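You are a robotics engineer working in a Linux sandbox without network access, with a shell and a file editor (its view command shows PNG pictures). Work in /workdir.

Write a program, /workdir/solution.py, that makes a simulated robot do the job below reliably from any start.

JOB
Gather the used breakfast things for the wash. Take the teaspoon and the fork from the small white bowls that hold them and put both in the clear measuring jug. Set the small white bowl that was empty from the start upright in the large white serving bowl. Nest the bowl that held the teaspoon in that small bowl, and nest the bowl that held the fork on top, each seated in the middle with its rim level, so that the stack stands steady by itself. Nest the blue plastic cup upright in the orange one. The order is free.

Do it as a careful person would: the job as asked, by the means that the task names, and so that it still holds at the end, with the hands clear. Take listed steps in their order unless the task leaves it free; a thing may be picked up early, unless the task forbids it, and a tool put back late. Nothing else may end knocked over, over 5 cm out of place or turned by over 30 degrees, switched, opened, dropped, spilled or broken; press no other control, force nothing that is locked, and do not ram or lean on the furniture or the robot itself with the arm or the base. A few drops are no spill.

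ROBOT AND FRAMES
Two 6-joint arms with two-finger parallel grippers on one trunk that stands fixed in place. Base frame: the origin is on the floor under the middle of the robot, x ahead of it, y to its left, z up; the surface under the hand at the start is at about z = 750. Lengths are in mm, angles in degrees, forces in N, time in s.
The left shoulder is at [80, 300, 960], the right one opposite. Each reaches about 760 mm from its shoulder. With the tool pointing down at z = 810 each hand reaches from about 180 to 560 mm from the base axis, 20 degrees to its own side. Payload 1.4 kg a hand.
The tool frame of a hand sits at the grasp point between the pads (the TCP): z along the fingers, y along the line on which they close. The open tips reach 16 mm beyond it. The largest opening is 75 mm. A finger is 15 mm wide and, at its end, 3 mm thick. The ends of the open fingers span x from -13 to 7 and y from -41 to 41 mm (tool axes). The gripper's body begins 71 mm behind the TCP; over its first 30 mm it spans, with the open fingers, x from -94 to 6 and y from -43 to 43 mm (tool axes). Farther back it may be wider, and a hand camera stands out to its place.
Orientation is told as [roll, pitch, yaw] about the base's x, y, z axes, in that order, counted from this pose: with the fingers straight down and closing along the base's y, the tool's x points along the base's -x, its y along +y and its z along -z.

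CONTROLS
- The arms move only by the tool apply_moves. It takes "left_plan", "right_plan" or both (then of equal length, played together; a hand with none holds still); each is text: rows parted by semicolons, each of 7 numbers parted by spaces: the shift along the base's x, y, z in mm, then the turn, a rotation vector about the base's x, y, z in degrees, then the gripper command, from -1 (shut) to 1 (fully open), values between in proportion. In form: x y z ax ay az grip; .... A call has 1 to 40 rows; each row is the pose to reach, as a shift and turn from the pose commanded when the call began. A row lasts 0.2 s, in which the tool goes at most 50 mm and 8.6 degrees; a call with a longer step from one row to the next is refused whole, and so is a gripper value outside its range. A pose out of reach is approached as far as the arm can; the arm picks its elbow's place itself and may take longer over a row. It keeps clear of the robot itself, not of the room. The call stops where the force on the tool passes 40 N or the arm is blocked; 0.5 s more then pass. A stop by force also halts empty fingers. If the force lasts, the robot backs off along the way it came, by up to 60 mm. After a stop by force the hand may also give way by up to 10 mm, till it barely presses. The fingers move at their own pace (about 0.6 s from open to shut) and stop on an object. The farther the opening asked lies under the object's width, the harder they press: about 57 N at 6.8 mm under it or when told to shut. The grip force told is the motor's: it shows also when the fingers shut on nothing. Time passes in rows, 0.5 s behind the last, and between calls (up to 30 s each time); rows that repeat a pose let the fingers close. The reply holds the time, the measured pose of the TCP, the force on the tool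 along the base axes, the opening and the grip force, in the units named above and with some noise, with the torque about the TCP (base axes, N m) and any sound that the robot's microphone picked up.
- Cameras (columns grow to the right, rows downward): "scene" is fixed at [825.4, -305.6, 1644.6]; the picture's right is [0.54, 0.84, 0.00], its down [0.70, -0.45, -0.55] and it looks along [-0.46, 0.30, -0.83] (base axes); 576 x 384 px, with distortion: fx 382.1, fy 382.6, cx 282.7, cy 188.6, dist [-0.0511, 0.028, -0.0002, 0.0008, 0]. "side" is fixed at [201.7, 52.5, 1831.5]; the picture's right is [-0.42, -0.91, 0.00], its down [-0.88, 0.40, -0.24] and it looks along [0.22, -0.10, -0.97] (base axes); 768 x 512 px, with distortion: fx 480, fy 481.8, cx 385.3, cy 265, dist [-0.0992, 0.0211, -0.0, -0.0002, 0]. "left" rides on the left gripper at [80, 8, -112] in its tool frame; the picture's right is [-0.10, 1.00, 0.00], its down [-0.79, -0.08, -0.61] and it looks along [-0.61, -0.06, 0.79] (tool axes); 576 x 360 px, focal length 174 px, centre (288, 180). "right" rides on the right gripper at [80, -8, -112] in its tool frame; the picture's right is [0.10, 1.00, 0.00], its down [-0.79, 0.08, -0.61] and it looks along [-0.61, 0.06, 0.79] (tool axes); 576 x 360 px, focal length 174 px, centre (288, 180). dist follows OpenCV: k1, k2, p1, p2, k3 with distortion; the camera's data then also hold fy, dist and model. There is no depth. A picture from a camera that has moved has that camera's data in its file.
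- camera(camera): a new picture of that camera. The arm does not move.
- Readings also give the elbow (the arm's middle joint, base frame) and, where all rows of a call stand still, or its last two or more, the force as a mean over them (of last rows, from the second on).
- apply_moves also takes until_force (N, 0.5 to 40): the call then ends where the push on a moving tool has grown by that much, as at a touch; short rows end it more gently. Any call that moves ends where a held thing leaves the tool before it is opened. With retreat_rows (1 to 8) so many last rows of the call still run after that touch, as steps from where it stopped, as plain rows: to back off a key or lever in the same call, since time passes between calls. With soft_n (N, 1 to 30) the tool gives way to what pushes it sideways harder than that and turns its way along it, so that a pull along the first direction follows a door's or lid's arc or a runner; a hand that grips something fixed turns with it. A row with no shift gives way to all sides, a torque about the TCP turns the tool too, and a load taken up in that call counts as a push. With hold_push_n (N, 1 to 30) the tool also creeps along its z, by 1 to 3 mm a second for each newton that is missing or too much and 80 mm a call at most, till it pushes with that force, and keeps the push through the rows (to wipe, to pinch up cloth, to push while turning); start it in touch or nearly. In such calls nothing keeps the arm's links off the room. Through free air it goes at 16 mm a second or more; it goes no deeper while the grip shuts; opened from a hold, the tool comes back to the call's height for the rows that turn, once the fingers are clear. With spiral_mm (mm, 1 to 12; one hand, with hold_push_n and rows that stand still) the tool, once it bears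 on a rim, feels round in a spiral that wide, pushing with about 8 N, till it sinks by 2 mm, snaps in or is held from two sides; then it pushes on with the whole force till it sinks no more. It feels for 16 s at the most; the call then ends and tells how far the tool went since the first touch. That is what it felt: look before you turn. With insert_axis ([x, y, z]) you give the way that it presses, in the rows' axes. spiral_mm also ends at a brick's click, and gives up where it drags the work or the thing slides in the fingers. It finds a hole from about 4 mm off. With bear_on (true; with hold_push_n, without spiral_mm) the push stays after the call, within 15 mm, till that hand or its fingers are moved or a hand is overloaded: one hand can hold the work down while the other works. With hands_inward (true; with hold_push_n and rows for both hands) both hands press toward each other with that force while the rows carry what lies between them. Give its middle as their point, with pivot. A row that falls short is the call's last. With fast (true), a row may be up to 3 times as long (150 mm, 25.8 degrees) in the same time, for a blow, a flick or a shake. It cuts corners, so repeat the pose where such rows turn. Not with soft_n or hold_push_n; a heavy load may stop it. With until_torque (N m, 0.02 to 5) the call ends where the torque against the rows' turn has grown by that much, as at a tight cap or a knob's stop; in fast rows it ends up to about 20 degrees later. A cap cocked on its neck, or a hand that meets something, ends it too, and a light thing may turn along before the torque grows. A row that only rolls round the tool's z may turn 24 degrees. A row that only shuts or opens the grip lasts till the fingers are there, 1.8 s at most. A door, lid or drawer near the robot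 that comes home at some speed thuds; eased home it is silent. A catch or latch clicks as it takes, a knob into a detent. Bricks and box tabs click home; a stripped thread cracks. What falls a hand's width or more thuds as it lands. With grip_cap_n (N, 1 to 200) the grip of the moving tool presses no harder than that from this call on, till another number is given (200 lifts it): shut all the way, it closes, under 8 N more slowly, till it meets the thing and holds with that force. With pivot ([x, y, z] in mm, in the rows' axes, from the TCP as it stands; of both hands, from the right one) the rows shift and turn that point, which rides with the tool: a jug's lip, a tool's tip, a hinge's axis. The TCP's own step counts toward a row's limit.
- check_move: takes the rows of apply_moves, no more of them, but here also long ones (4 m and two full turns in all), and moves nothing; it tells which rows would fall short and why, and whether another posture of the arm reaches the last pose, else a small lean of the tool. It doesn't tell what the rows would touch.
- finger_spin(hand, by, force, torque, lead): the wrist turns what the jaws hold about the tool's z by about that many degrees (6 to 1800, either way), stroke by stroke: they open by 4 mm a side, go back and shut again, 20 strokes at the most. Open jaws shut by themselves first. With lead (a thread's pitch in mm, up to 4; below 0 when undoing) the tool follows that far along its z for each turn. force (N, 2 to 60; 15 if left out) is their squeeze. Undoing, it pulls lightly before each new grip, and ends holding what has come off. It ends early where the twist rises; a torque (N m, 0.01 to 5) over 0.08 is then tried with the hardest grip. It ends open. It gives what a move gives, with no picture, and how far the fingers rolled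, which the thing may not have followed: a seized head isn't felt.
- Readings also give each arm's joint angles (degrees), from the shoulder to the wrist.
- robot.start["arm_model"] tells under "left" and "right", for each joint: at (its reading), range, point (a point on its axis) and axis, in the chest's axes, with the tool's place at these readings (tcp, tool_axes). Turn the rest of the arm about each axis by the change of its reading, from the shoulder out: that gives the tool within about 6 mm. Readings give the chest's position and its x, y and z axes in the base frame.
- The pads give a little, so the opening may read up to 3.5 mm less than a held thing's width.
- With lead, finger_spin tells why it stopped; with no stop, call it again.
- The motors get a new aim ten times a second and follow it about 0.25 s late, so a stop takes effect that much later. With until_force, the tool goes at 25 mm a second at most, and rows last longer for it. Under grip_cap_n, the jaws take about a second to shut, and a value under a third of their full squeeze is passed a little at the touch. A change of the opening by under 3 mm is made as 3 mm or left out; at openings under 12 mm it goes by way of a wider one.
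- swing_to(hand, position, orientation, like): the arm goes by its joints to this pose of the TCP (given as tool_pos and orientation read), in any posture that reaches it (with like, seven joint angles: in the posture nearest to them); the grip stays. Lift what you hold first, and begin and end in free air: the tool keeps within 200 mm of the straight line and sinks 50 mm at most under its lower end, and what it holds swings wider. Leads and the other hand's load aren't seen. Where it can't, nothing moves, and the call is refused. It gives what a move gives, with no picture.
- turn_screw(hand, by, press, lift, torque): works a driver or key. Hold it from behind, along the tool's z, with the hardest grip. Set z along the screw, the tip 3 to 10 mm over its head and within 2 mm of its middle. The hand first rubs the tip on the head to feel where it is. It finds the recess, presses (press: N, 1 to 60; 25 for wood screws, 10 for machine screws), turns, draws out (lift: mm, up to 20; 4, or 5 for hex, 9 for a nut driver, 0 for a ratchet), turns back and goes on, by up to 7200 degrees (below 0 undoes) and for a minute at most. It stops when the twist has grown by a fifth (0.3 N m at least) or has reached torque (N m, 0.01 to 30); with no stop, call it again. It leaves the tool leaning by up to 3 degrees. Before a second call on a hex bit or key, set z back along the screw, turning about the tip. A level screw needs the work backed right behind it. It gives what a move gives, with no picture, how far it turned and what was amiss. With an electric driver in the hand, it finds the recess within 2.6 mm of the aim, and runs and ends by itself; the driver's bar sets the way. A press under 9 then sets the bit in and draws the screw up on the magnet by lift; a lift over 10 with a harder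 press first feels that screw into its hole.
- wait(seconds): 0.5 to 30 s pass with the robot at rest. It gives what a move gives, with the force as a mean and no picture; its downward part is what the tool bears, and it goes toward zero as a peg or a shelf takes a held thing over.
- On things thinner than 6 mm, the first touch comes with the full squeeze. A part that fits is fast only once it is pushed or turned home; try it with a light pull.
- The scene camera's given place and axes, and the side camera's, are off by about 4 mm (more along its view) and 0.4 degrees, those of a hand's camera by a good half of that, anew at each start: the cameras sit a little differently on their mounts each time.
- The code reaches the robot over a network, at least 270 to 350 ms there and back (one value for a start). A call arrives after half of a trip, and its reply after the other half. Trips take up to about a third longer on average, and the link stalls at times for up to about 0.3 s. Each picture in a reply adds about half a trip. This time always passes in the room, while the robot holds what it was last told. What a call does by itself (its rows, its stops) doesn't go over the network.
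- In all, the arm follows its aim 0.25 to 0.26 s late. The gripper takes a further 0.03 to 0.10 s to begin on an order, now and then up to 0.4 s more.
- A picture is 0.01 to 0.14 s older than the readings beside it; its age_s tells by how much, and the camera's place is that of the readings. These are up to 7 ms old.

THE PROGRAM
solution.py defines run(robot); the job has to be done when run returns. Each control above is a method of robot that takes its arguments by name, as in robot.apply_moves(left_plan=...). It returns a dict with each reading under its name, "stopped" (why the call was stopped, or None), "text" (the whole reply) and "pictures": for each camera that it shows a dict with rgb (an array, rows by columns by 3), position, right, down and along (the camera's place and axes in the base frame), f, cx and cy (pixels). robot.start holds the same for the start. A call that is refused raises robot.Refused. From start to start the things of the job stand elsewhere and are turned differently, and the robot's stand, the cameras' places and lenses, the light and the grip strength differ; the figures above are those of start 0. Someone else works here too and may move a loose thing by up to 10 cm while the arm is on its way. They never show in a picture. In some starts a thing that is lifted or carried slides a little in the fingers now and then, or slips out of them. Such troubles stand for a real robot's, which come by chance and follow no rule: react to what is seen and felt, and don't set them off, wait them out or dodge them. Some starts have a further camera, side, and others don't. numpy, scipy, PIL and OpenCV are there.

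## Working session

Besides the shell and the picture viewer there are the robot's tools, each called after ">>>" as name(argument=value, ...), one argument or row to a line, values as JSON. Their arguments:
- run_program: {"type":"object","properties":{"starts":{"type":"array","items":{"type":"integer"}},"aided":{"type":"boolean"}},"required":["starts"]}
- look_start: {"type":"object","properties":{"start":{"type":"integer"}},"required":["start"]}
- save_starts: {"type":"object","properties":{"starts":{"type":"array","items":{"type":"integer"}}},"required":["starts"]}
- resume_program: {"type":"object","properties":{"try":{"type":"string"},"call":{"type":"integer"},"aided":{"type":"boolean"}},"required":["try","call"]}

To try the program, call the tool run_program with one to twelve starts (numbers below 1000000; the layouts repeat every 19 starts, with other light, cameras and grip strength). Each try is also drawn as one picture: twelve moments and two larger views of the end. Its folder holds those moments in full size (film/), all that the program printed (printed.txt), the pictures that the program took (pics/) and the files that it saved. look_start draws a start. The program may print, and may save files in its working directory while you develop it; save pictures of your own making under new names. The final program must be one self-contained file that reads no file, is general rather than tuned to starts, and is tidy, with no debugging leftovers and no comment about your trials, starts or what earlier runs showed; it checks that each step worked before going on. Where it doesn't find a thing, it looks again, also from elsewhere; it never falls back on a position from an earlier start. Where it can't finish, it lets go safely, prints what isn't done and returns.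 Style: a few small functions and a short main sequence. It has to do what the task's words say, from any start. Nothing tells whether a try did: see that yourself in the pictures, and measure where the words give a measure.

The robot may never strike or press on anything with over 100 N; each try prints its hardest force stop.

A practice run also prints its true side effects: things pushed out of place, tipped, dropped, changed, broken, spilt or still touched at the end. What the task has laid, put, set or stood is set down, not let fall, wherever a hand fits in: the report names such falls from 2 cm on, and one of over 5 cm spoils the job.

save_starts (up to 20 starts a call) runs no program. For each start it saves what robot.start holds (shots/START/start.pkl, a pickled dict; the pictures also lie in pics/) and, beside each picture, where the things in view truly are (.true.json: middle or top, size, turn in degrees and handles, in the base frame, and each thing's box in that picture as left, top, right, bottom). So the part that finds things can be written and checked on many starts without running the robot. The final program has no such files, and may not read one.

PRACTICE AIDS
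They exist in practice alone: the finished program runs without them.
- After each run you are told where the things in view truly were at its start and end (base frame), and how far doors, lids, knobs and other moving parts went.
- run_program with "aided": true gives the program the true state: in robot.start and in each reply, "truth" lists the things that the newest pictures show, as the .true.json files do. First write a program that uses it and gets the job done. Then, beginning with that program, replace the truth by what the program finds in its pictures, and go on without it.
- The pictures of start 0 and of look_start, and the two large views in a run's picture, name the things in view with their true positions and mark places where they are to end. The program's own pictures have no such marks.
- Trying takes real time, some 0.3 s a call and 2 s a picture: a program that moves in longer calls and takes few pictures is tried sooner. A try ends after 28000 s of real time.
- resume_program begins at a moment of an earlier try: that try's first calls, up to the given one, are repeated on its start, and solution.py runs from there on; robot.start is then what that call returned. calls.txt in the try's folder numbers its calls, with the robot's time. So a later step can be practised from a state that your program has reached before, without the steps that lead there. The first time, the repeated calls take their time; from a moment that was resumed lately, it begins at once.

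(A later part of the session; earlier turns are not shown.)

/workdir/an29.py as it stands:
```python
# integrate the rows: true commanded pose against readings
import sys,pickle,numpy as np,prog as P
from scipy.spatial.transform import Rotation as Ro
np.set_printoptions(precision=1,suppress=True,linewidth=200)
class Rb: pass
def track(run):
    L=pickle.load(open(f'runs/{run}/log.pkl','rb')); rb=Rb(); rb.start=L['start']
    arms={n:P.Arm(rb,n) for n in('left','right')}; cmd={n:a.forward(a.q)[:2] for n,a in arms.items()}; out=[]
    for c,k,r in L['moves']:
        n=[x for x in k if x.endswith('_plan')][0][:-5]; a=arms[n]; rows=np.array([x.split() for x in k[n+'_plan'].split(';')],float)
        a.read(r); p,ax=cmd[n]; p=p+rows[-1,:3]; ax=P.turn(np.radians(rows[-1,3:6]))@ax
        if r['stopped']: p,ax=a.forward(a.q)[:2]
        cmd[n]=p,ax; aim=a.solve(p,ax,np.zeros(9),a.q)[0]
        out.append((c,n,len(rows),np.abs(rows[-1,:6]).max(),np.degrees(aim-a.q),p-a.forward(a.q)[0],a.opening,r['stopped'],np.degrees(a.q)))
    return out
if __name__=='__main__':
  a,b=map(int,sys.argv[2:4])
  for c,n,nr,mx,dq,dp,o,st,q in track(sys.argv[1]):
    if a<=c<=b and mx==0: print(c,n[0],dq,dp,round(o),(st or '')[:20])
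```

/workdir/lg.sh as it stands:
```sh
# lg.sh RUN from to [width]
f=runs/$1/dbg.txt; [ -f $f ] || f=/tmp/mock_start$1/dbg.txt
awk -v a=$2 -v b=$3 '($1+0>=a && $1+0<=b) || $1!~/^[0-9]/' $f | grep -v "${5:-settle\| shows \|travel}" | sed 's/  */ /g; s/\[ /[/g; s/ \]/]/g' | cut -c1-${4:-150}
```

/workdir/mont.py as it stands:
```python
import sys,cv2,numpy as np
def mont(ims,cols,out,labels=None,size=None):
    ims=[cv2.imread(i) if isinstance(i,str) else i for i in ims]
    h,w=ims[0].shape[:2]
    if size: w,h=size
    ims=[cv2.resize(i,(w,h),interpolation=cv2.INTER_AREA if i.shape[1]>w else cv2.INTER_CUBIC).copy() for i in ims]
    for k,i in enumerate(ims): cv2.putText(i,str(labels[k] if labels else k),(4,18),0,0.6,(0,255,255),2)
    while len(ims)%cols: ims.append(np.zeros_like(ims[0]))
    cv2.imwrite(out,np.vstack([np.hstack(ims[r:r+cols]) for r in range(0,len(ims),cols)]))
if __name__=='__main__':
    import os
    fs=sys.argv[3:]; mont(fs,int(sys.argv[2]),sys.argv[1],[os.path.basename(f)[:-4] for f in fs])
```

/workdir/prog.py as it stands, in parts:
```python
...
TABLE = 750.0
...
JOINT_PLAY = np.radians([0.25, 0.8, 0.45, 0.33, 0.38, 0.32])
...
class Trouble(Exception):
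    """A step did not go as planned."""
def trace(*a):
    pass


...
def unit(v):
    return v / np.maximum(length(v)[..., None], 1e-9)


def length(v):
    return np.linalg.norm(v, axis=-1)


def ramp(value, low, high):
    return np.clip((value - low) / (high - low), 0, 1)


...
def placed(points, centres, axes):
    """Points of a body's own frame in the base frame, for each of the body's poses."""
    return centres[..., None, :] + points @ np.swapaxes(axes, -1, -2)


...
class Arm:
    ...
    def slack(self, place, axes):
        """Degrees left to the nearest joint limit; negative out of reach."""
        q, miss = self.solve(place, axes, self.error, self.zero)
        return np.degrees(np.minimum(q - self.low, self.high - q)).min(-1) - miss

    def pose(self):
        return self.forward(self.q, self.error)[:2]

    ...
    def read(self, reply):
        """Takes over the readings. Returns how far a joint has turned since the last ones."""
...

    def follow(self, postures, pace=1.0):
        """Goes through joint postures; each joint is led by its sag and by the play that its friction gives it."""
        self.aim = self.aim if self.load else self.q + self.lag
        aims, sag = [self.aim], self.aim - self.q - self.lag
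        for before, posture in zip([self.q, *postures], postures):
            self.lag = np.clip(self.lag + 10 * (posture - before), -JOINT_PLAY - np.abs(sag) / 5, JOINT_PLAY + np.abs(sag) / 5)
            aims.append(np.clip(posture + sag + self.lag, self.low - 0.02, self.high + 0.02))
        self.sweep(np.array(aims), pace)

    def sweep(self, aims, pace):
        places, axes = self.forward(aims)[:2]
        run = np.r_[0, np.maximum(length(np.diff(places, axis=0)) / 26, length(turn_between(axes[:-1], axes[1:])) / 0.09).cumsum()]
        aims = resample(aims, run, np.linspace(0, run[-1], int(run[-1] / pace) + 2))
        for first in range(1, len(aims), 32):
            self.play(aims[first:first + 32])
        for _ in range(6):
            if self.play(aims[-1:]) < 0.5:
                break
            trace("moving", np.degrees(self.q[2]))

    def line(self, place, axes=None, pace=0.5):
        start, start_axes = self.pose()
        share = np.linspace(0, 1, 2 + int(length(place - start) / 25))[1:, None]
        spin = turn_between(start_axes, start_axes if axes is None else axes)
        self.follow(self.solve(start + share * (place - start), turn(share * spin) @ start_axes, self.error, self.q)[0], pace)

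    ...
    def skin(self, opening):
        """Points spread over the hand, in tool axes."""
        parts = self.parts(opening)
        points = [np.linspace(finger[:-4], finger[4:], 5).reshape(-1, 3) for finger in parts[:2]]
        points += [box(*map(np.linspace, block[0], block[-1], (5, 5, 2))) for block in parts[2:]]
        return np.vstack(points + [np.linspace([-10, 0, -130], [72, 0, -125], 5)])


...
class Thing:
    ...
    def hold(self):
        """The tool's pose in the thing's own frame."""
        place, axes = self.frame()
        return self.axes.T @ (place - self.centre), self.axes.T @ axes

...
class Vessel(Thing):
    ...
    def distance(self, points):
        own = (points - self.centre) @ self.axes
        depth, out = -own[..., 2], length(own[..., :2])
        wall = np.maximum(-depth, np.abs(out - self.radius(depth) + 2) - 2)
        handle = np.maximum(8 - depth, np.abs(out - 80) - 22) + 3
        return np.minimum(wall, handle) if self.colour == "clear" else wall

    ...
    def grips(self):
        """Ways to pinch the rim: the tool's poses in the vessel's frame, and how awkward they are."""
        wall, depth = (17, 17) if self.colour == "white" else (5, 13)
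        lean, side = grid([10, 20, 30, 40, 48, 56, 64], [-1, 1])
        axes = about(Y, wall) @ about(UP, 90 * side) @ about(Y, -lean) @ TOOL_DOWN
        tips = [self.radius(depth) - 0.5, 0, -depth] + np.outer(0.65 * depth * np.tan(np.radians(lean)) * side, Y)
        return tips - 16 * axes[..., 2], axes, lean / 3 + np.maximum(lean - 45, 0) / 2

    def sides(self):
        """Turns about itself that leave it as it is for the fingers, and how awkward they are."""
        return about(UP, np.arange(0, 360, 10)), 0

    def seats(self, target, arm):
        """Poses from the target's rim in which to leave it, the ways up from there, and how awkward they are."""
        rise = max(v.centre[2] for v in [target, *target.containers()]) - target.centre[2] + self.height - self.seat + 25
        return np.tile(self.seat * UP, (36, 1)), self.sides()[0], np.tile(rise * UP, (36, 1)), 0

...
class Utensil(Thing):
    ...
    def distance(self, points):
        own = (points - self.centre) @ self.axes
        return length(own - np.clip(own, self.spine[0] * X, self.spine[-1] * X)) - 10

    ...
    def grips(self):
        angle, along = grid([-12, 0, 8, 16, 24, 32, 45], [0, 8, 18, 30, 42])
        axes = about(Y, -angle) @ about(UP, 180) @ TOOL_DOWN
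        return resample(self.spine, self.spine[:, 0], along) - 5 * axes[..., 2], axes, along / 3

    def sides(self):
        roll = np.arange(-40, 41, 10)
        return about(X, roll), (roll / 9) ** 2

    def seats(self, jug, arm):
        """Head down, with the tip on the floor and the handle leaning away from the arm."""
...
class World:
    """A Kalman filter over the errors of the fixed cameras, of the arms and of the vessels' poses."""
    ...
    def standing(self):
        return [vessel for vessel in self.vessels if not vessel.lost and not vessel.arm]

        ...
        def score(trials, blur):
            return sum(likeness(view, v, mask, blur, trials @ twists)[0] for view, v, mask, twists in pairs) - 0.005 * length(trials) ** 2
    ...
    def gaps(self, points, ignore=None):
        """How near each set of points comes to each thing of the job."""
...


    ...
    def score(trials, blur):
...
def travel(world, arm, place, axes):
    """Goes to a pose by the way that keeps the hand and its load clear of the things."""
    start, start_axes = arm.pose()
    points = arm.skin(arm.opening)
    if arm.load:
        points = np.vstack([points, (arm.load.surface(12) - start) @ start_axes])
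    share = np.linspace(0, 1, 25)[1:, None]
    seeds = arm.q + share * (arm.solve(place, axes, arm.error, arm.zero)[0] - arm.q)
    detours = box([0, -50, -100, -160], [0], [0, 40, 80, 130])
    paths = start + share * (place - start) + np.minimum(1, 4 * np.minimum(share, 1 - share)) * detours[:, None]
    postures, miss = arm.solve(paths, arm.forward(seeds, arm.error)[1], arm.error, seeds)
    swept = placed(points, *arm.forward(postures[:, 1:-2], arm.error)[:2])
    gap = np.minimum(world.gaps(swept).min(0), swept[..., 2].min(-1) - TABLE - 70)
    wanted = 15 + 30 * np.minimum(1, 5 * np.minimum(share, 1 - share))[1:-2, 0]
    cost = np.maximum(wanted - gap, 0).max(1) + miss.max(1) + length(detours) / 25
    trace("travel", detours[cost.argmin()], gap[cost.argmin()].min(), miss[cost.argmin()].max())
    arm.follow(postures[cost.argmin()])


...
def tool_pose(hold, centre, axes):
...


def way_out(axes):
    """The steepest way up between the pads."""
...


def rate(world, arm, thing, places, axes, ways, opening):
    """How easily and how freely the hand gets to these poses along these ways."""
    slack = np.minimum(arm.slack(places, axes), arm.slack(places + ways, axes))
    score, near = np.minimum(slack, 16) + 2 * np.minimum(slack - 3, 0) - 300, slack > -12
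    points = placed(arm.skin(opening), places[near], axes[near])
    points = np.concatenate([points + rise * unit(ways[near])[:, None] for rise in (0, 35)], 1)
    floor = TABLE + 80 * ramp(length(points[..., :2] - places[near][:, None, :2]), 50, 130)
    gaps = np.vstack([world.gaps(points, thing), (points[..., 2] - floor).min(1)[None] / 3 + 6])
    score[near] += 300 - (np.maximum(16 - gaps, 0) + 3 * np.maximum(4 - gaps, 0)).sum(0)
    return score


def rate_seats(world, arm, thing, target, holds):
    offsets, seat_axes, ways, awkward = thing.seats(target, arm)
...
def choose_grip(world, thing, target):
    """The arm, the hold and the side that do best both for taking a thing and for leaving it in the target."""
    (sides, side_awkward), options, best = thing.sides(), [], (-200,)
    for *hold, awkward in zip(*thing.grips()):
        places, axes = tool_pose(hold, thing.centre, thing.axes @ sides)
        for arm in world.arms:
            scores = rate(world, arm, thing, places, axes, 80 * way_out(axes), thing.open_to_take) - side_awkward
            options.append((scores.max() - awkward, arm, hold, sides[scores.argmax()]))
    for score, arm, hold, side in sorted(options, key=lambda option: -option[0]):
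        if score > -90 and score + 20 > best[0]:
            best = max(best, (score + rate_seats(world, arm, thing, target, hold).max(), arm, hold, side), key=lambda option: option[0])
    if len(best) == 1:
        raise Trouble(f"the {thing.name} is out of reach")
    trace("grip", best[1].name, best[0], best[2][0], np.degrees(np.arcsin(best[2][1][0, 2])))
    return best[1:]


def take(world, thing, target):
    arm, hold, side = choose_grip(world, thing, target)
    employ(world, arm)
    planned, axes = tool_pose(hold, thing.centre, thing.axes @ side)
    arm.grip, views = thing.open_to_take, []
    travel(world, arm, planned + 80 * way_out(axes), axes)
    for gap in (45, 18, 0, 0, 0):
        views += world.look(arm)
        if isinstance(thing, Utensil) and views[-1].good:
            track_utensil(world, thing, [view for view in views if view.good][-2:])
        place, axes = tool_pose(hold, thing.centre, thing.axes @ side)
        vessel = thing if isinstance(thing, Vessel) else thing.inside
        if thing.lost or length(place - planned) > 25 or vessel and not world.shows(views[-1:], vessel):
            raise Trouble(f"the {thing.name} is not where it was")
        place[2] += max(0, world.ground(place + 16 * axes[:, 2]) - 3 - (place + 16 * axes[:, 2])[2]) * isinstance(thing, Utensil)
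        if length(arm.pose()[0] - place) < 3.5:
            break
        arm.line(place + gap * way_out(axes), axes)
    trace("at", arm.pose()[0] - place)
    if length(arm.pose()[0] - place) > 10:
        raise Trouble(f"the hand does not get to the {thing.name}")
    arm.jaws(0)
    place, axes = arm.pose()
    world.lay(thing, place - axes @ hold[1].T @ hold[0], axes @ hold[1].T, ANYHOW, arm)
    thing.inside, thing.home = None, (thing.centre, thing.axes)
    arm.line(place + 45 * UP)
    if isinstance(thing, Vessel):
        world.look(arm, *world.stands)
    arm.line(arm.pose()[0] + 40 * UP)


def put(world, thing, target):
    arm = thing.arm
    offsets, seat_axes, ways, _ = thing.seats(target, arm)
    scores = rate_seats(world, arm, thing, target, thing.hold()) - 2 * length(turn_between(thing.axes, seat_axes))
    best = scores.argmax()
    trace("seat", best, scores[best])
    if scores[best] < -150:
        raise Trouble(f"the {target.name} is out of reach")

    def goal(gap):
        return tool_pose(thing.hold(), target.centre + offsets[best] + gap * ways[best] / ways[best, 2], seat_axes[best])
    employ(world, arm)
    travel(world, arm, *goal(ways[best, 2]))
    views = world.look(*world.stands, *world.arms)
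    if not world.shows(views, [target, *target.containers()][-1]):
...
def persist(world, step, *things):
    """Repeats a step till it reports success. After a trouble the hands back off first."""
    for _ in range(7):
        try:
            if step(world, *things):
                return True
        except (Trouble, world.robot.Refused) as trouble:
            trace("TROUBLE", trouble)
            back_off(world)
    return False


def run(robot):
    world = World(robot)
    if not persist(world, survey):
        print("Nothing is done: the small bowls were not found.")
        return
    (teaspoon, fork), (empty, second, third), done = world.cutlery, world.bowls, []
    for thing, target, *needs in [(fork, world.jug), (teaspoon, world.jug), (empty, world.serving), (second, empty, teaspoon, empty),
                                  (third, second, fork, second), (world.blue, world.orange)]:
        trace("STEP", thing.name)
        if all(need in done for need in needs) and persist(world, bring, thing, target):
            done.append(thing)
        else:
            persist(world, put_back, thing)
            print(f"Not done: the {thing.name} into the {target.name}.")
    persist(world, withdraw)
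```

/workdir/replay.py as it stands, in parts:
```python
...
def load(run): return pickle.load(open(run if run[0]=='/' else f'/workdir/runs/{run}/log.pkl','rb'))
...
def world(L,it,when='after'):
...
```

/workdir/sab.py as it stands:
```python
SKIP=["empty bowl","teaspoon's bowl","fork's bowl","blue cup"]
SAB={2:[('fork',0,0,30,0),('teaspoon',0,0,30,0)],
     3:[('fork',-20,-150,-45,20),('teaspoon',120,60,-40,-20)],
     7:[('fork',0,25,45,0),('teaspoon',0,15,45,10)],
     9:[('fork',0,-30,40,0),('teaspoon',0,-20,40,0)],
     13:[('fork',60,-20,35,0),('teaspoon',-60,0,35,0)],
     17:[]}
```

View /workdir/viz/a.png

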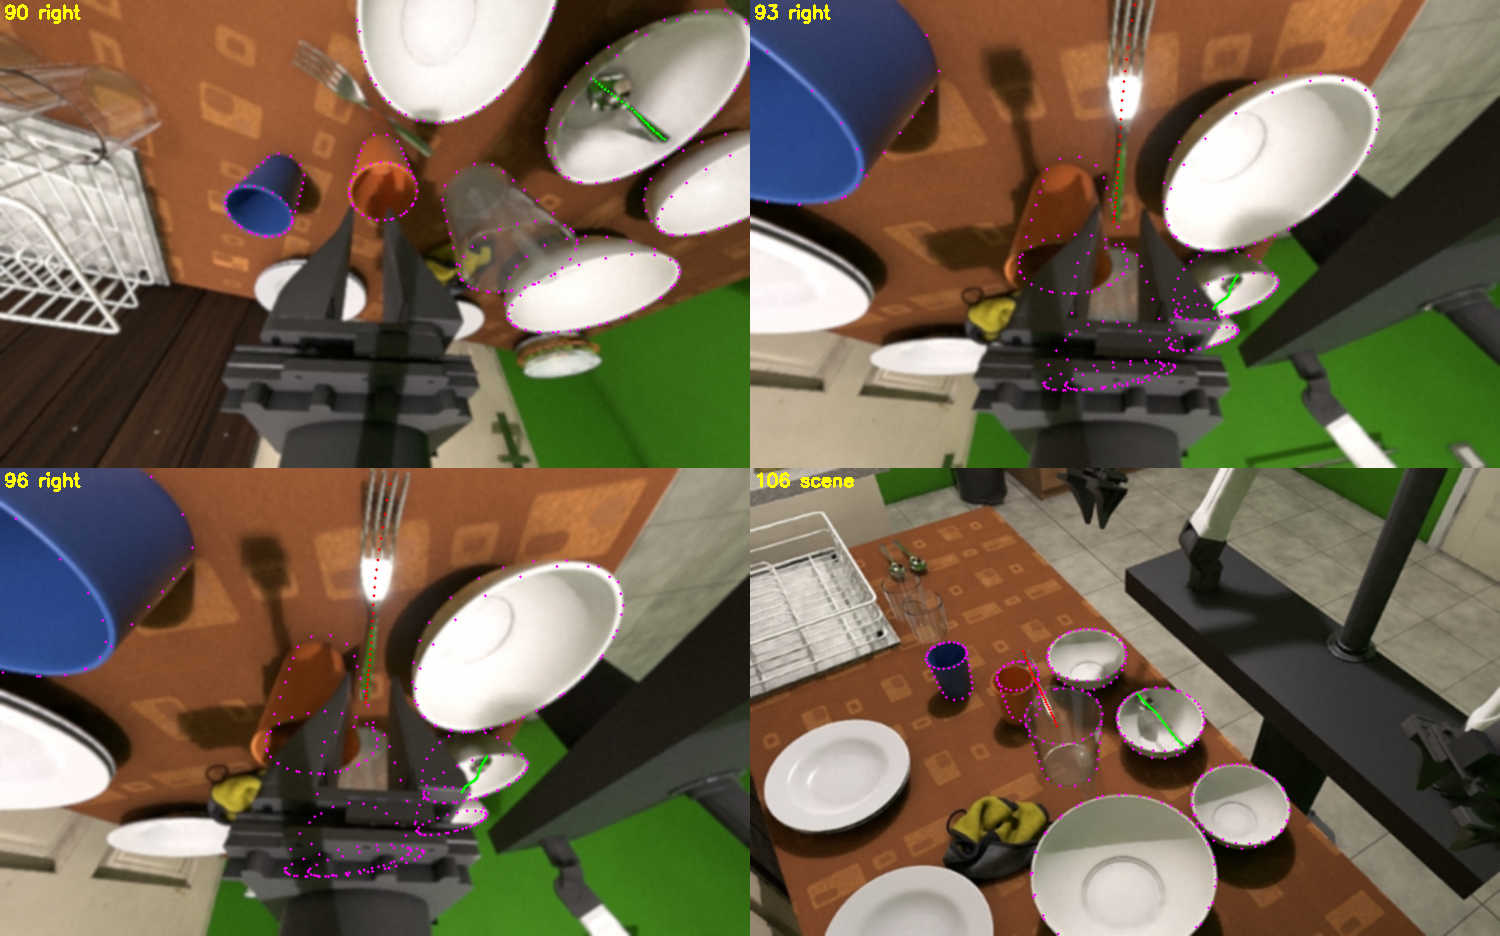

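```bash
cd /workdir; for d in runs/02[234]_start*; do echo -n "$(basename $d): "; grep -h " grip \| seat " $d/dbg.txt | awk '{ if($2=="grip") printf "%s%s ", substr($3,1,1), $4; else printf "(%s) ", $4 }'; echo; done | cut -c1-220; cat an27.py
```

```text
022_start10: r16.1 (14.9) r-28.9 (-9.9) l13.4 (4.7) l11.0 (5.7) l-4.7 (6.0) r-3.9 (12.5) 
022_start3: r17.2 (15.0) l-28.5 (-7.7) l13.0 (8.4) l11.3 (4.9) l11.1 (4.8) r6.8 (2.7) 
022_start6: r18.6 (14.9) r-17.1 (0.16) l13.3 l13.2 (9.9) l11.5 (1.78) l-7.5 (2.8) r-4.4 (15.7) 
022_start7: r19.8 (15.2) l5.0 (6.7) l13.2 (7.4) l11.3 (2.9) l11.5 (3.1) r-2.7 (4.1) 
022_start8: r18.2 (14.8) r-6.0 (-3.5) l13.0 (10.8) l12.4 (4.3) l11.5 (3.7) r11.5 (9.7) 
022_start9: r10.2 (9.9) l-5.9 (-7.6) l13.0 (6.3) l11.4 (4.6) l11.7 (3.1) r-30.0 (13.5) 
023_start11: r19.8 (14.9) r-40.7 (-20.3) l13.1 (9.9) l11.2 (5.9) l7.3 (4.6) r11.0 (15.6) 
023_start12: r16.1 (9.9) r-53.6 (-40.4) l13.1 (5.9) l10.5 (1.71) l8.4 (3.4) r-29.8 (14.3) 
023_start13: r9.8 (12.5) r-1.23 (0.18) l13.1 (8.5) l11.7 (6.0) l8.4 (5.9) r19.2 (15.9) 
023_start14: r18.2 (14.9) r-62.8 r-59.2 r-53.3 (-43.0) l13.1 (9.0) l10.8 (1.69) l3.1 (6.6) r-36.5 (-11.1) 
023_start15: r7.4 (5.3) l0.43 (5.8) l13.0 (7.4) l10.6 (3.1) l11.0 (2.7) r-4.0 (15.3) 
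023_start16: r8.8 (2.3) l-5.5 (-2.1) l13.2 (5.5) l11.3 (3.9) l11.3 (4.7) r-34.0 (8.1) 
023_start17: r17.6 (14.9) r-44.2 l-186.4 l-192.7 r-210.3 r-210.5 r-208.5 
024_start13: r13.4 r-190.6 r-189.7 r-176.2 r-142.7 r-142.7 r-107.2 (-56.3) r-5.9 r-21.0 r-9.8 (-0.56) 
024_start17: r17.8 (9.3) r-31.7 (-21.2) 
024_start2: r20.5 r32.9 (14.7) l-35.7 l-63.4 l-42.2 l-52.9 l-49.6 (-31.2) 
024_start3: r17.7 r-17.0 (0.48) (2.6) (2.9) (2.8) (2.8) (2.8) r-9.7 r-6.2 (10.0) 
024_start7: r19.4 r32.0 (14.9) l1.62 l10.3 l20.7 (8.7) 
024_start9: r8.8 r2.6 r-0.57 (10.2) l-18.2 l-38.7 l-20.2 l-11.8 (-0.99) 
import sys,replay as R,prog as P,numpy as np
def parts(w,arm,thing,place,axes,way,opening):
    sl=min(arm.slack(place,axes),arm.slack(place+way,axes))
    pts=P.placed(arm.skin(opening),place,axes); pts=np.vstack([pts+r*P.unit(way) for r in (0,35)])
    th=w.standing()+[u for u in w.cutlery if not u.lost and u is not thing]
    return f"sl{sl:.0f} "+' '.join(f"{t.name[:4]}{g:.0f}" for t in th for g in [t.distance(pts).min()] if g<16)
for run in sys.argv[1:]:
    L=R.load(run); txt=open(f'runs/{run}/dbg.txt').read().split('\n'); c=[int(l.split()[0]) for l in txt if l.endswith('STEP teaspoon')][0]
    it=next(it for it in L['items'] if it['call']>c); w,_=R.world(L,it); u=w.cutlery[0]; jug=w.jug
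    sides,sa=u.sides()
    for arm in w.arms:
        best=None
        for *hold,awk in zip(*u.grips()):
            pl,ax=P.tool_pose(hold,u.centre,u.axes@sides); tk=P.rate(w,arm,u,pl,ax,80*P.way_out(ax),26)-sa; lv=P.rate_seats(w,arm,u,jug,hold)
            sc=tk.max()+lv.max()-awk
            if best is None or sc>best[0]: best=sc,hold,tk,lv,pl,ax
        sc,hold,tk,lv,pl,ax=best; i=tk.argmax(); j=lv.argmax(); off,sax,ways,awk=u.seats(jug,arm); p2,a2=P.tool_pose(hold,jug.centre+off[j],sax[j])
        print(run[4:],arm.name[0],f"{sc:.0f} hold{hold[0][0]:.0f},{np.degrees(np.arccos(-hold[1][2,2])):.0f} take{tk.max():.0f} roll{i*10-40}",parts(w,arm,u,pl[i],ax[i],80*P.way_out(ax[i]),26),f"| seat{lv.max():.0f}",np.unravel_index(j,(7,6,2,3)),parts(w,arm,u,p2,a2,ways[j],20),f"aw{awk[j]:.0f}")
```

```bash
cd /workdir; cp prog.py prog_v5.py
python3 - <<'E'
import re
s=open('prog.py').read()
old=s[s.index("    def follow(self, postures, pace=1.0):"):s.index("    def sweep(self, aims, pace):")]
new='''    def sag(self):
        """How far the joints rest off their command beyond their play. What is more than the load can cause is contact."""
        most = np.radians(3.5 if isinstance(self.load, Vessel) else 0.8)
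        return np.clip(self.aim - self.q - self.lag, -most, most)

    def follow(self, postures, pace=1.0):
        """Goes through joint postures; each joint is led by its sag and by the play that its friction gives it."""
        aims, sag = [self.aim], self.sag()
        play = JOINT_PLAY + np.abs(sag) / 5 * bool(self.load)
        for before, posture in zip([self.q, *postures], postures):
            self.lag = np.clip(self.lag + 10 * (posture - before), -play, play)
            aims.append(np.clip(posture + sag + self.lag, self.low - 0.02, self.high + 0.02))
        self.sweep(np.array(aims), pace)

'''
s=s.replace(old,new)
s=s.replace('''    arm.follow(postures[cost.argmin()])
''','''    arm.aim = arm.q + arm.lag + arm.sag()
    arm.follow(postures[cost.argmin()])
''')
s=s.replace("(np.maximum(16 - gaps, 0) + 3 * np.maximum(4 - gaps, 0))","(np.maximum(16 - gaps, 0) + 9 * np.maximum(4 - gaps, 0))")
s=s.replace("[view for view in views if view.good][-2:])","[view for view in views if view.good] + views[-1:])")
s=s.replace('''        arm.line(place + gap * way_out(axes), axes)
    trace("at", arm.pose()[0] - place)
    if length(arm.pose()[0] - place) > 10:
        raise Trouble(f"the hand does not get to the {thing.name}")
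''','''        arm.line(place + gap * way_out(axes), axes)
        trace("to", gap, arm.pose()[0] - place - gap * way_out(axes))
        if length(arm.pose()[0] - place - gap * way_out(axes)) > 14:
            raise Trouble(f"the hand does not get to the {thing.name}")
    trace("at", arm.pose()[0] - place)
''')
open('prog.py','w').write(s)
E
cat > an31.py <<'E'
import sys,replay as R,prog as P,numpy as np,time
for run in sys.argv[1:]:
    L=R.load(run); txt=open(f'runs/{run}/dbg.txt').read().split('\n'); out=[]
    for name in ('fork','teaspoon','blue cup'):
        cs=[int(l.split()[0]) for l in txt if l.endswith('STEP '+name)]
        if not cs: continue
        it=next((it for it in L['items'] if it['call']>cs[0]),None); w,_=R.world(L,it)
        th,tg={'fork':(w.cutlery[1],w.jug),'teaspoon':(w.cutlery[0],w.jug),'blue cup':(w.blue,w.orange)}[name]
        try: arm,hold,side=P.choose_grip(w,th,tg)
        except P.Trouble: out.append(name+' NONE'); continue
        pl,ax=P.tool_pose(hold,th.centre[None],(th.axes@side)[None]); tk=P.rate(w,arm,th,pl,ax,80*P.way_out(ax),th.open_to_take)[0]
        pts=P.placed(arm.skin(th.open_to_take),pl,ax); g=w.gaps(pts,th).min()
        out.append(f"{name[:4]} {arm.name[0]} al{hold[0][0]:.0f} a{np.degrees(np.arccos(-hold[1][2,2])):.0f} take{tk:.0f} gap{g:.0f} seat{P.rate_seats(w,arm,th,tg,hold).max():.0f}")
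    print(run[4:],' | '.join(out),flush=True)
E
(OMP_NUM_THREADS=1 python3 an31.py 021_start0 021_start1 021_start2 021_start5 022_start3 022_start6 022_start7 022_start8 022_start9 > a.txt 2>&1 &  OMP_NUM_THREADS=1 python3 an31.py 022_start10 023_start11 023_start12 023_start13 023_start14 023_start15 023_start16 023_start17 > b.txt 2>&1; wait); cat a.txt b.txt
```

```text
start0 fork r al6 a24 take9 gap11 seat20 | teas l al-1 a16 take-43 gap2 seat-6 | blue r al36 a30 take9 gap9 seat16
start1 fork r al-1 a16 take5 gap5 seat13 | teas l al-1 a8 take-5 gap5 seat-88 | blue r al36 a48 take-25 gap6 seat4
start2 fork r al7 a16 take9 gap9 seat13 | teas l al-1 a8 take-11 gap4 seat-17 | blue r al36 a40 take9 gap9 seat16
start5 fork r al7 a8 take13 gap13 seat4 | teas l al-1 a8 take0 gap6 seat-29 | blue r al36 a56 take-43 gap6 seat10
start3 fork r al6 a24 take5 gap8 seat18 | teas l al-1 a16 take-20 gap3 seat-7 | blue r al36 a40 take8 gap9 seat12
start6 fork r al16 a24 take11 gap14 seat17 | teas r al-1 a8 take2 gap5 seat-16 | blue r al36 a48 take-3 gap6 seat16
start7 fork r al-1 a16 take8 gap8 seat13 | teas l al7 a16 take3 gap8 seat4 | blue r al36 a40 take8 gap9 seat2
start8 fork r al6 a24 take6 gap9 seat20 | teas r al17 a16 take9 gap11 seat-7 | blue r al36 a30 take9 gap9 seat12
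start9 fork r al-1 a16 take4 gap4 seat13 | teas l al-1 a16 take-1 gap4 seat-4 | blue r al36 a48 take-2 gap6 seat-17
start10 fork r al7 a16 take9 gap9 seat13 | teas r al-1 a8 take2 gap4 seat-24 | blue r al36 a48 take-2 gap6 seat16
start11 fork r al6 a24 take8 gap10 seat17 | teas r al-1 a8 take-9 gap3 seat-29 | blue r al36 a40 take8 gap9 seat16
start12 fork r al-1 a16 take8 gap8 seat13 | teas r al-1 a8 take-25 gap4 seat-42 | blue r al36 a48 take-2 gap6 seat-19
start13 fork r al7 a16 take9 gap10 seat13 | teas r al-1 a16 take-6 gap5 seat7 | blue r al36 a21 take10 gap10 seat16
start14 fork r al-1 a16 take7 gap7 seat13 | teas l al-1 a16 take-23 gap3 seat-36 | blue r al36 a56 take-41 gap6 seat8
start15 fork r al7 a8 take12 gap12 seat4 | teas l al-1 a16 take1 gap4 seat1 | blue r al36 a48 take-3 gap6 seat16
start16 fork r al-1 a16 take-1 gap8 seat13 | teas l al-1 a16 take2 gap5 seat-4 | blue r al36 a56 take-42 gap6 seat11
start17 fork r al7 a16 take9 gap9 seat13 | teas r al-1 a8 take-21 gap5 seat-26
```

```bash
cd /workdir; sed -i 's/np.unravel_index(j,(7,6,2,3))/[int(x) for x in np.unravel_index(j,(7,4,2,3,4))]/' an27.py; OMP_NUM_THREADS=1 python3 an27.py 021_start1 021_start0 023_start12 023_start14 021_start5; grep -h "grip\| seat" runs/021_start1/dbg.txt | head -4
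```

```text
start1 l -92 hold-1,8 take-5 roll0 sl6 smal5 | seat-88 [3, 0, 0, 1, 2] sl8 smal9 jug8 aw58
start1 r -120 hold8,0 take-33 roll30 sl14 smal2 | seat-84 [1, 2, 0, 1, 2] sl18 jug8 fork7 aw55
start0 l -49 hold-1,16 take-43 roll0 sl-2 smal2 | seat-6 [1, 2, 0, 0, 0] sl17 jug4 aw0
start0 r -87 hold0,0 take-12 roll10 sl2 smal5 | seat-75 [4, 2, 0, 2, 2] sl58 jug7 fork9 aw58
start12 l -133 hold-1,8 take-39 roll-10 sl-7 smal4 | seat-94 [3, 0, 0, 1, 2] sl-1 smal14 jug8 aw58
start12 r -68 hold-1,8 take-26 roll10 sl-2 smal4 | seat-42 [1, 1, 0, 1, 1] sl24 jug4 fork8 aw10
start14 l -59 hold-1,16 take-23 roll0 sl1 smal3 | seat-36 [2, 0, 0, 1, 1] sl17 smal11 jug3 fork16 aw11
start14 r -81 hold0,0 take-7 roll10 sl5 smal5 | seat-74 [3, 2, 0, 0, 2] sl38 jug7 fork8 aw58
start5 l -29 hold-1,8 take0 roll0 sl11 smal6 | seat-29 [3, 1, 0, 1, 1] sl11 jug4 aw8
start5 r -110 hold18,0 take-18 roll30 sl4 smal7 | seat-86 [4, 3, 0, 1, 2] sl11 smal13 jug5 fork4 aw52
45 grip right 13.4 [-1.   0.   4.9] 12.0
62 seat 115 9.8
111 grip left -93.4 [-0.5  0.   5. ] 6.0
128 seat 109 -90.3
```

```bash
cd /workdir; ./lg.sh 021_start1 108 175 170 "settle\|shows\|travel\|closely\|moving\|look" | cut -c1-150; tail -3 runs/021_start1/printed.txt; OMP_NUM_THREADS=1 python3 replay.py 021_start1 viz/a.png 2 112:scene 114 150:scene 150:left
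```

```text
111 state teaspoon [-185. 165. -90.8] [0.1 3.8]
111 grip left -93.4 [-0.5 0. 5.] 6.0
114 track teaspoon 0.62 [484.8 75.8 807.1] [-0.4 0.9 3.] 2.5
117 track teaspoon 0.59 [484.2 75.5 807.] [-0.6 -0.3 -0.1] 2.7
120 track teaspoon 0.57 [483.8 75.7 806.3] [-0.5 0.2 -0.7] 3.4
123 track teaspoon 0.57 [484.1 75.8 805.9] [0.4 0.1 -0.5] 1.95
123 at [-0.6 -1.5 -0.3]
128 seat 109 -90.3
131 T teasp[655,-90,994] y148 t86 z924
136 T teasp[658,-90,983] y137 t87 z913
137 off 145 [-0.7 0.4 -0.4] [-47.7 31.3]
140 T teasp[659,-90,935] y154 t88 z865
141 off 95 [0.3 -1.2 2.] [-48.4 30.2]
144 T teasp[657,-88,889] y134 t88 z819
145 off 50 [-0.9 1.1 1.8] [-48.1 30.7]
148 T teasp[657,-88,860] y147 t88 z790 fork[679,-91,836] y-164 t61 z745
149 off 22 [-0.6 -0. 0.7] [-48.1 30.7]
152 T teasp[661,-90,853] y15 t90 z784 fork[682,-102,837] y-174 t63 z745 cerea[482,29,786] y-90 t3 z747
153 off 0 [1.9 -1.6 15.5] [-48.4 30.6]
163 T teasp[662,-102,806] y130 t49 z748 fork[681,-102,836] y-174 t62 z745
171 search teaspoon jug 0.40 [717.2 -97.1 864.5] outside 0.44 [680.5 -163.8 888.]
171 state teaspoon [45. -8.1 -30.4] [-20.4 53.1]
171 STEP small bowl
calls 411 troubles 0 BAD 1 stops 0
```

View /workdir/viz/a.png

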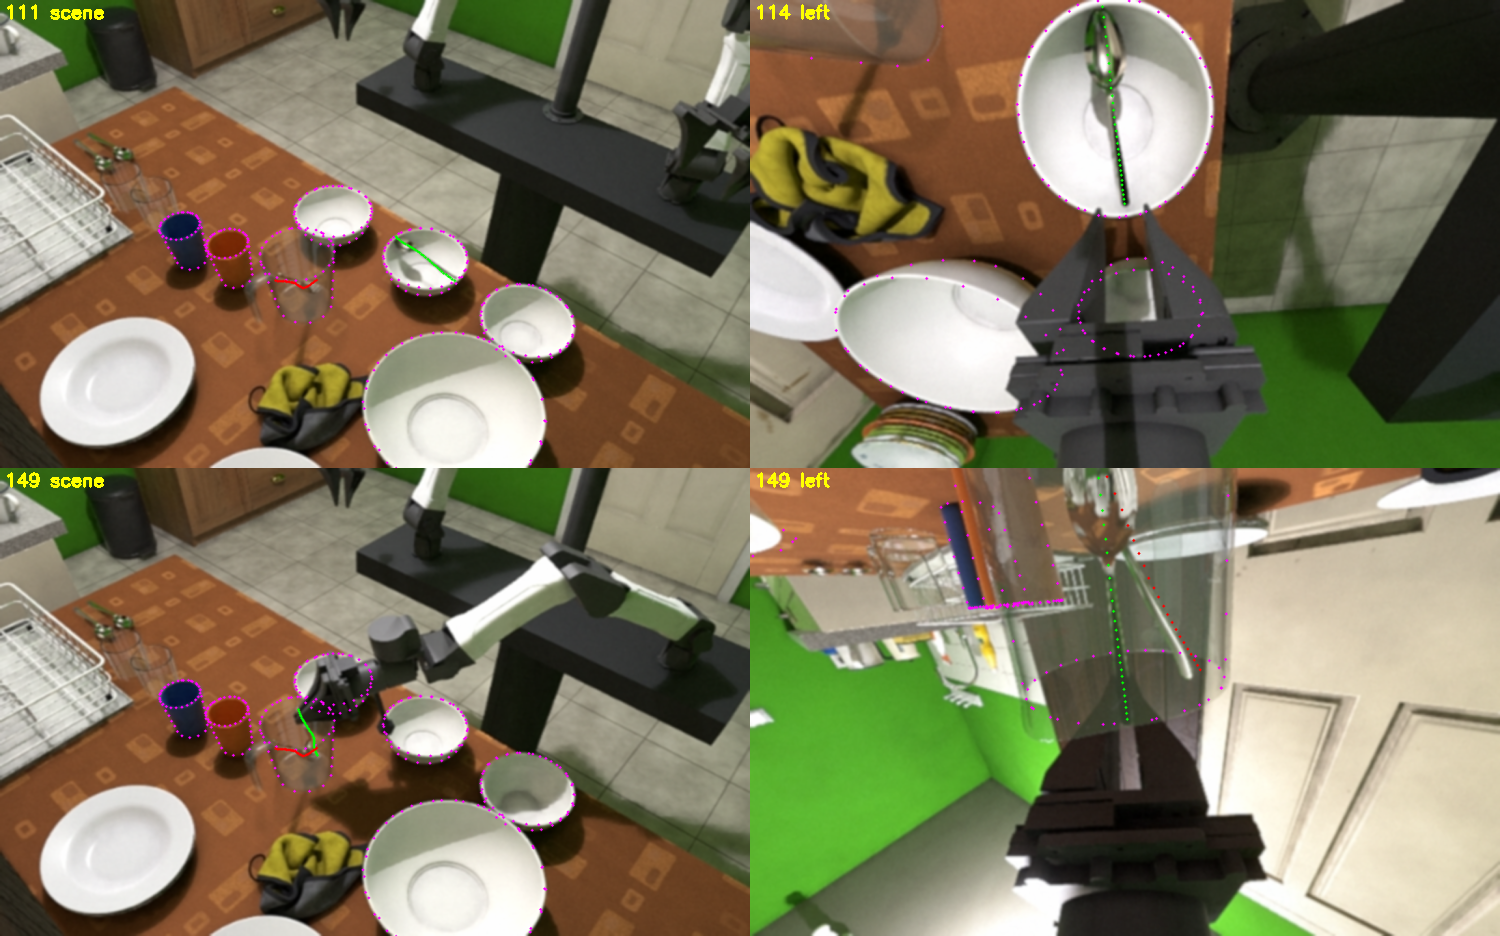

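```bash
cd /workdir; python3 - <<'E'
s=open('prog.py').read()
s=s.replace("(np.maximum(16 - gaps, 0) + 9 * np.maximum(4 - gaps, 0))","(np.maximum(16 - gaps, 0) + 3 * np.maximum(4.5 - gaps, 0) ** 2)")
s=s.replace("options, best = thing.sides(), [], (-200,)","options, best = thing.sides(), [], (-170,)")
s=s.replace("if score > -90 and score + 20","if score > -70 and score + 20")
s=s.replace("    for _ in range(7):\n        try:","    for _ in range(6):\n        try:")
i=s.index("def run(robot):")
s=s[:i]+'''def run(robot):
    world = World(robot)
    if not persist(world, survey):
        print("Nothing is done: the small bowls were not found.")
        return
    (teaspoon, fork), (empty, second, third) = world.cutlery, world.bowls
    todo = {fork: world.jug, teaspoon: world.jug, empty: world.serving, second: empty, third: second, world.blue: world.orange}
    for thing, target in 2 * list(todo.items()):
        if thing in todo and target not in todo and thing not in (fork.inside, teaspoon.inside):
            trace("STEP", thing.name)
            if persist(world, bring, thing, target):
                del todo[thing]
            persist(world, put_back, thing)
    persist(world, withdraw)
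    for thing, target in todo.items():
        print(f"Not done: the {thing.name} into the {target.name}.")
'''
open('prog.py','w').write(s)
open('sab.py','w').write("SKIP=[]\nSAB={}\n")
E
(OMP_NUM_THREADS=1 python3 mock.py 4 > a.txt 2>&1 &  OMP_NUM_THREADS=1 python3 an31.py 021_start0 021_start1 021_start5 022_start3 023_start11 023_start12 023_start14 023_start17 > b.txt 2>&1; wait); tail -12 a.txt | cut -c1-200; cat b.txt
```

```text
calls 491 BAD 4 stops 0 | 
teaspoon [563. -47. 886.]; jug [560. -45. 895.]; fork [579. -35. 901.]; bowl [600. 250. 825.]; serving [600. 250. 849.]; bowl [601. 248. 850.]; bowl [604. 248. 875.]; cup [ 670. -180.  894.]; cup [ 67
start0 fork r al6 a24 take9 gap11 seat20 | teas l al-1 a16 take-43 gap2 seat-6 | blue r al36 a30 take9 gap9 seat16
start1 fork r al-1 a16 take5 gap5 seat13 | teas l al-1 a8 take-5 gap5 seat-86 | blue r al36 a48 take-25 gap6 seat4
start5 fork r al7 a8 take13 gap13 seat4 | teas l al-1 a8 take0 gap6 seat-30 | blue r al36 a48 take-2 gap6 seat-38
start3 fork r al6 a24 take5 gap8 seat18 | teas l al-1 a16 take-18 gap3 seat-7 | blue r al36 a40 take8 gap9 seat12
start11 fork r al6 a24 take8 gap10 seat17 | teas r al-1 a8 take-8 gap3 seat-29 | blue r al36 a40 take8 gap9 seat16
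start12 fork r al-1 a16 take8 gap8 seat13 | teas r al-1 a8 take-24 gap4 seat-43 | blue r al36 a48 take-2 gap6 seat-19
start14 fork r al-1 a16 take7 gap7 seat13 | teas l al-1 a16 take-21 gap3 seat-34 | blue cup NONE
start17 fork r al7 a16 take9 gap9 seat13 | teas r al-1 a8 take-21 gap5 seat-27
```

```bash
cd /workdir; cat > an32.py <<'E'
import sys,replay as R,prog as P,numpy as np
def parts(w,arm,thing,place,axes,way,opening):
    pts=P.placed(arm.skin(opening),place,axes); pts=np.vstack([pts+r*P.unit(way) for r in (0,35)])
    th=w.standing()+[u for u in w.cutlery if not u.lost and u is not thing]
    fl=P.TABLE+80*P.ramp(P.length(pts[:,:2]-place[:2]),50,130)
    return f"sl{arm.slack(place,axes):.0f},{arm.slack(place+way,axes):.0f} fl{(pts[:,2]-fl).min():.0f} "+' '.join(f"{t.name[:4]}{g:.0f}" for t in th for g in [t.distance(pts).min()] if g<16)
for run in sys.argv[1:]:
    L=R.load(run); txt=open(f'runs/{run}/dbg.txt').read().split('\n'); c=[int(l.split()[0]) for l in txt if l.endswith('STEP blue cup')][0]
    it=next(it for it in L['items'] if it['call']>c); w,_=R.world(L,it); u=w.blue; tg=w.orange; arm=w.arms[1]
    sides,sa=u.sides(); print(run,u.centre,tg.centre)
    for *hold,awk in list(zip(*u.grips()))[6:]:
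        pl,ax=P.tool_pose(hold,u.centre,u.axes@sides); tk=P.rate(w,arm,u,pl,ax,80*P.way_out(ax),36)-sa; lv=P.rate_seats(w,arm,u,tg,hold)
        i=tk.argmax(); j=lv.argmax(); off,sax,ways,_=u.seats(tg,arm); p2,a2=P.tool_pose(hold,tg.centre+off[j],sax[j])
        print(f"  aw{awk:.0f} take{tk.max():.0f} side{i*10}",parts(w,arm,u,pl[i],ax[i],80*P.way_out(ax[i]),36),f"| seat{lv.max():.0f}",parts(w,arm,u,p2,a2,ways[j],15))
E
OMP_NUM_THREADS=1 python3 an32.py 023_start14 021_start5; python3 - <<'E'
import json,numpy as np
for s in range(19):
    T=json.load(open(f'/workdir/shots/{s}/pics/000_side.true.json')); T=T if isinstance(T,list) else T.get('things',T)
    print(s,[(t['name'][:7],[int(x) for x in t['centre'][:2]]) for t in T if t['name'] in('plastic cup','measuring jug','serving bowl')])
E
```

```text
023_start14 [ 619.3 -252.   849.6] [ 714.3 -242.2  849.8]
  aw13 take9 side110 sl45,34 fl29 blue9 | seat-404 sl-16,-33 fl72 
  aw13 take9 side240 sl45,36 fl29 blue9 | seat-404 sl-16,-33 fl72 
  aw18 take-2 side110 sl56,48 fl6 blue6 | seat-346 sl5,-13 fl49 
  aw18 take-2 side250 sl56,49 fl6 blue6 | seat-346 sl5,-13 fl49 
  aw24 take-57 side110 sl65,59 fl-16 blue6 | seat8 sl24,9 fl27 
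  aw24 take-57 side250 sl65,59 fl-16 blue6 | seat8 sl24,9 fl27 
  aw31 take-363 side180 sl-13,-19 fl-39 blue2 | seat3 sl31,20 fl5 blue12
  aw31 take-362 side190 sl-12,-19 fl-39 blue2 jug-19 teas4 fork7 | seat0 sl35,25 fl5 blue9
021_start5 [ 583.5 -232.9  849.2] [ 707.9 -160.4  849.5]
  aw13 take8 side70 sl41,26 fl28 blue9 | seat-397 sl-13,-30 fl72 jug3
  aw13 take8 side200 sl34,19 fl28 blue9 | seat-398 sl-13,-31 fl72 
  aw18 take-2 side70 sl52,41 fl5 blue6 | seat-55 sl8,-11 fl49 jug4
  aw18 take-2 side200 sl34,20 fl5 blue6 | seat-38 sl9,-11 fl49 
  aw24 take-63 side70 sl53,53 fl-17 blue6 | seat-13 sl20,2 fl27 jug4
  aw24 take-63 side200 sl31,21 fl-17 blue6 | seat10 sl27,12 fl27 blue15
  aw31 take-401 side190 sl-25,-32 fl-40 blue2 | seat-36 sl33,23 fl5 jug1
  aw31 take-389 side350 sl-16,-28 fl-40 blue2 | seat-3 sl38,28 fl5 blue6
0 [('measuri', [510, -45]), ('serving', [550, 250]), ('plastic', [485, -213]), ('plastic', [586, -235])]
1 [('measuri', [681, -96]), ('serving', [700, 250]), ('plastic', [737, -335]), ('plastic', [709, -233])]
2 [('measuri', [578, -59]), ('serving', [600, 250]), ('plastic', [591, -304]), ('plastic', [645, -205])]
3 [('measuri', [560, -45]), ('serving', [600, 250]), ('plastic', [538, -295]), ('plastic', [661, -255])]
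4 [('measuri', [560, -45]), ('serving', [600, 250]), ('plastic', [567, -257]), ('plastic', [670, -180])]
5 [('measuri', [642, -40]), ('serving', [650, 300]), ('plastic', [581, -238]), ('plastic', [706, -166])]
6 [('measuri', [560, -145]), ('serving', [600, 150]), ('plastic', [637, -448]), ('plastic', [670, -280])]
7 [('measuri', [560, 5]), ('serving', [600, 300]), ('plastic', [541, -255]), ('plastic', [657, -161])]
8 [('measuri', [504, -192]), ('serving', [550, 150]), ('plastic', [485, -414]), ('plastic', [607, -338])]
9 [('measuri', [591, 50]), ('serving', [650, 300]), ('plastic', [570, -291]), ('plastic', [711, -192])]
10 [('measuri', [552, -104]), ('serving', [600, 150]), ('plastic', [538, -326]), ('plastic', [670, -280])]
11 [('measuri', [610, -95]), ('serving', [650, 200]), ('plastic', [570, -454]), ('plastic', [641, -236])]
12 [('measuri', [642, -111]), ('serving', [650, 200]), ('plastic', [583, -243]), ('plastic', [711, -272])]
13 [('measuri', [494, -94]), ('serving', [550, 150]), ('plastic', [581, -390]), ('plastic', [498, -270])]
14 [('measuri', [605, -87]), ('serving', [650, 200]), ('plastic', [622, -251]), ('plastic', [719, -242])]
15 [('measuri', [581, 54]), ('serving', [650, 300]), ('plastic', [655, -310]), ('plastic', [656, -207])]
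16 [('measuri', [610, 5]), ('serving', [650, 300]), ('plastic', [702, -280]), ('plastic', [690, -132])]
17 [('measuri', [644, -113]), ('serving', [650, 200]), ('plastic', [620, -382]), ('plastic', [713, -256])]
18 [('measuri', [610, 5]), ('serving', [650, 300]), ('plastic', [609, -140]), ('plastic', [671, -248])]
```

```bash
cd /workdir; python3 - <<'E'
s=open('prog.py').read()
old=s[s.index("    floor = TABLE + 80 * ramp("):s.index("    return score\n\n\ndef rate_seats")]
new='''    gaps = world.gaps(points, thing)
    crowding = (np.maximum(16 - gaps, 0) + 1.5 * np.maximum(4.5 - gaps, 0) ** 3).sum(0)
    over_clutter = (points[..., 2] - TABLE - 80 * ramp(length(points[..., :2] - places[near][:, None, :2]), 50, 130)).min(1)
    score[near] += 300 - crowding - np.interp(over_clutter, [-80, -6, 30], [110, 12, 0])
'''
s=s.replace(old,new)
s=s.replace("[], (-170,)","[], (-200,)").replace("if score > -70 and","if score > -120 and").replace("if scores[best] < -150:","if scores[best] < -250:")
open('prog.py','w').write(s)
E
(OMP_NUM_THREADS=1 python3 an31.py 021_start0 021_start1 021_start5 022_start3 023_start16 > a.txt 2>&1 &  OMP_NUM_THREADS=1 python3 an31.py 023_start11 023_start12 023_start14 023_start17 022_start9 > b.txt 2>&1; wait); cat a.txt b.txt
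```

```text
start0 fork r al6 a24 take9 gap11 seat20 | teas l al-1 a8 take-27 gap3 seat-19 | blue r al36 a30 take9 gap9 seat16
start1 fork r al-1 a16 take5 gap5 seat13 | teas l al-1 a8 take-5 gap5 seat-84 | blue r al36 a56 take-21 gap6 seat15
start5 fork r al7 a8 take13 gap13 seat4 | teas l al-1 a8 take0 gap6 seat-30 | blue r al36 a56 take-21 gap6 seat10
start3 fork r al6 a24 take5 gap8 seat18 | teas l al-1 a16 take-17 gap3 seat-7 | blue r al36 a40 take8 gap9 seat12
start16 fork r al-1 a16 take-1 gap8 seat13 | teas l al-1 a16 take2 gap5 seat-4 | blue r al36 a56 take-20 gap6 seat11
start11 fork r al6 a24 take8 gap10 seat17 | teas r al-1 a8 take-7 gap3 seat-28 | blue r al36 a40 take8 gap9 seat16
start12 fork r al-1 a16 take8 gap8 seat13 | teas r al-1 a8 take-23 gap4 seat-42 | blue r al36 a56 take-20 gap6 seat15
start14 fork r al-1 a16 take7 gap7 seat13 | teas l al-1 a16 take-19 gap3 seat-32 | blue r al36 a56 take-20 gap6 seat8
start17 fork r al7 a16 take9 gap9 seat13 | teas r al-1 a8 take-21 gap5 seat-26
start9 fork r al-1 a16 take4 gap4 seat13 | teas l al-1 a16 take-0 gap4 seat-4 | blue r al36 a56 take-21 gap6 seat15
```

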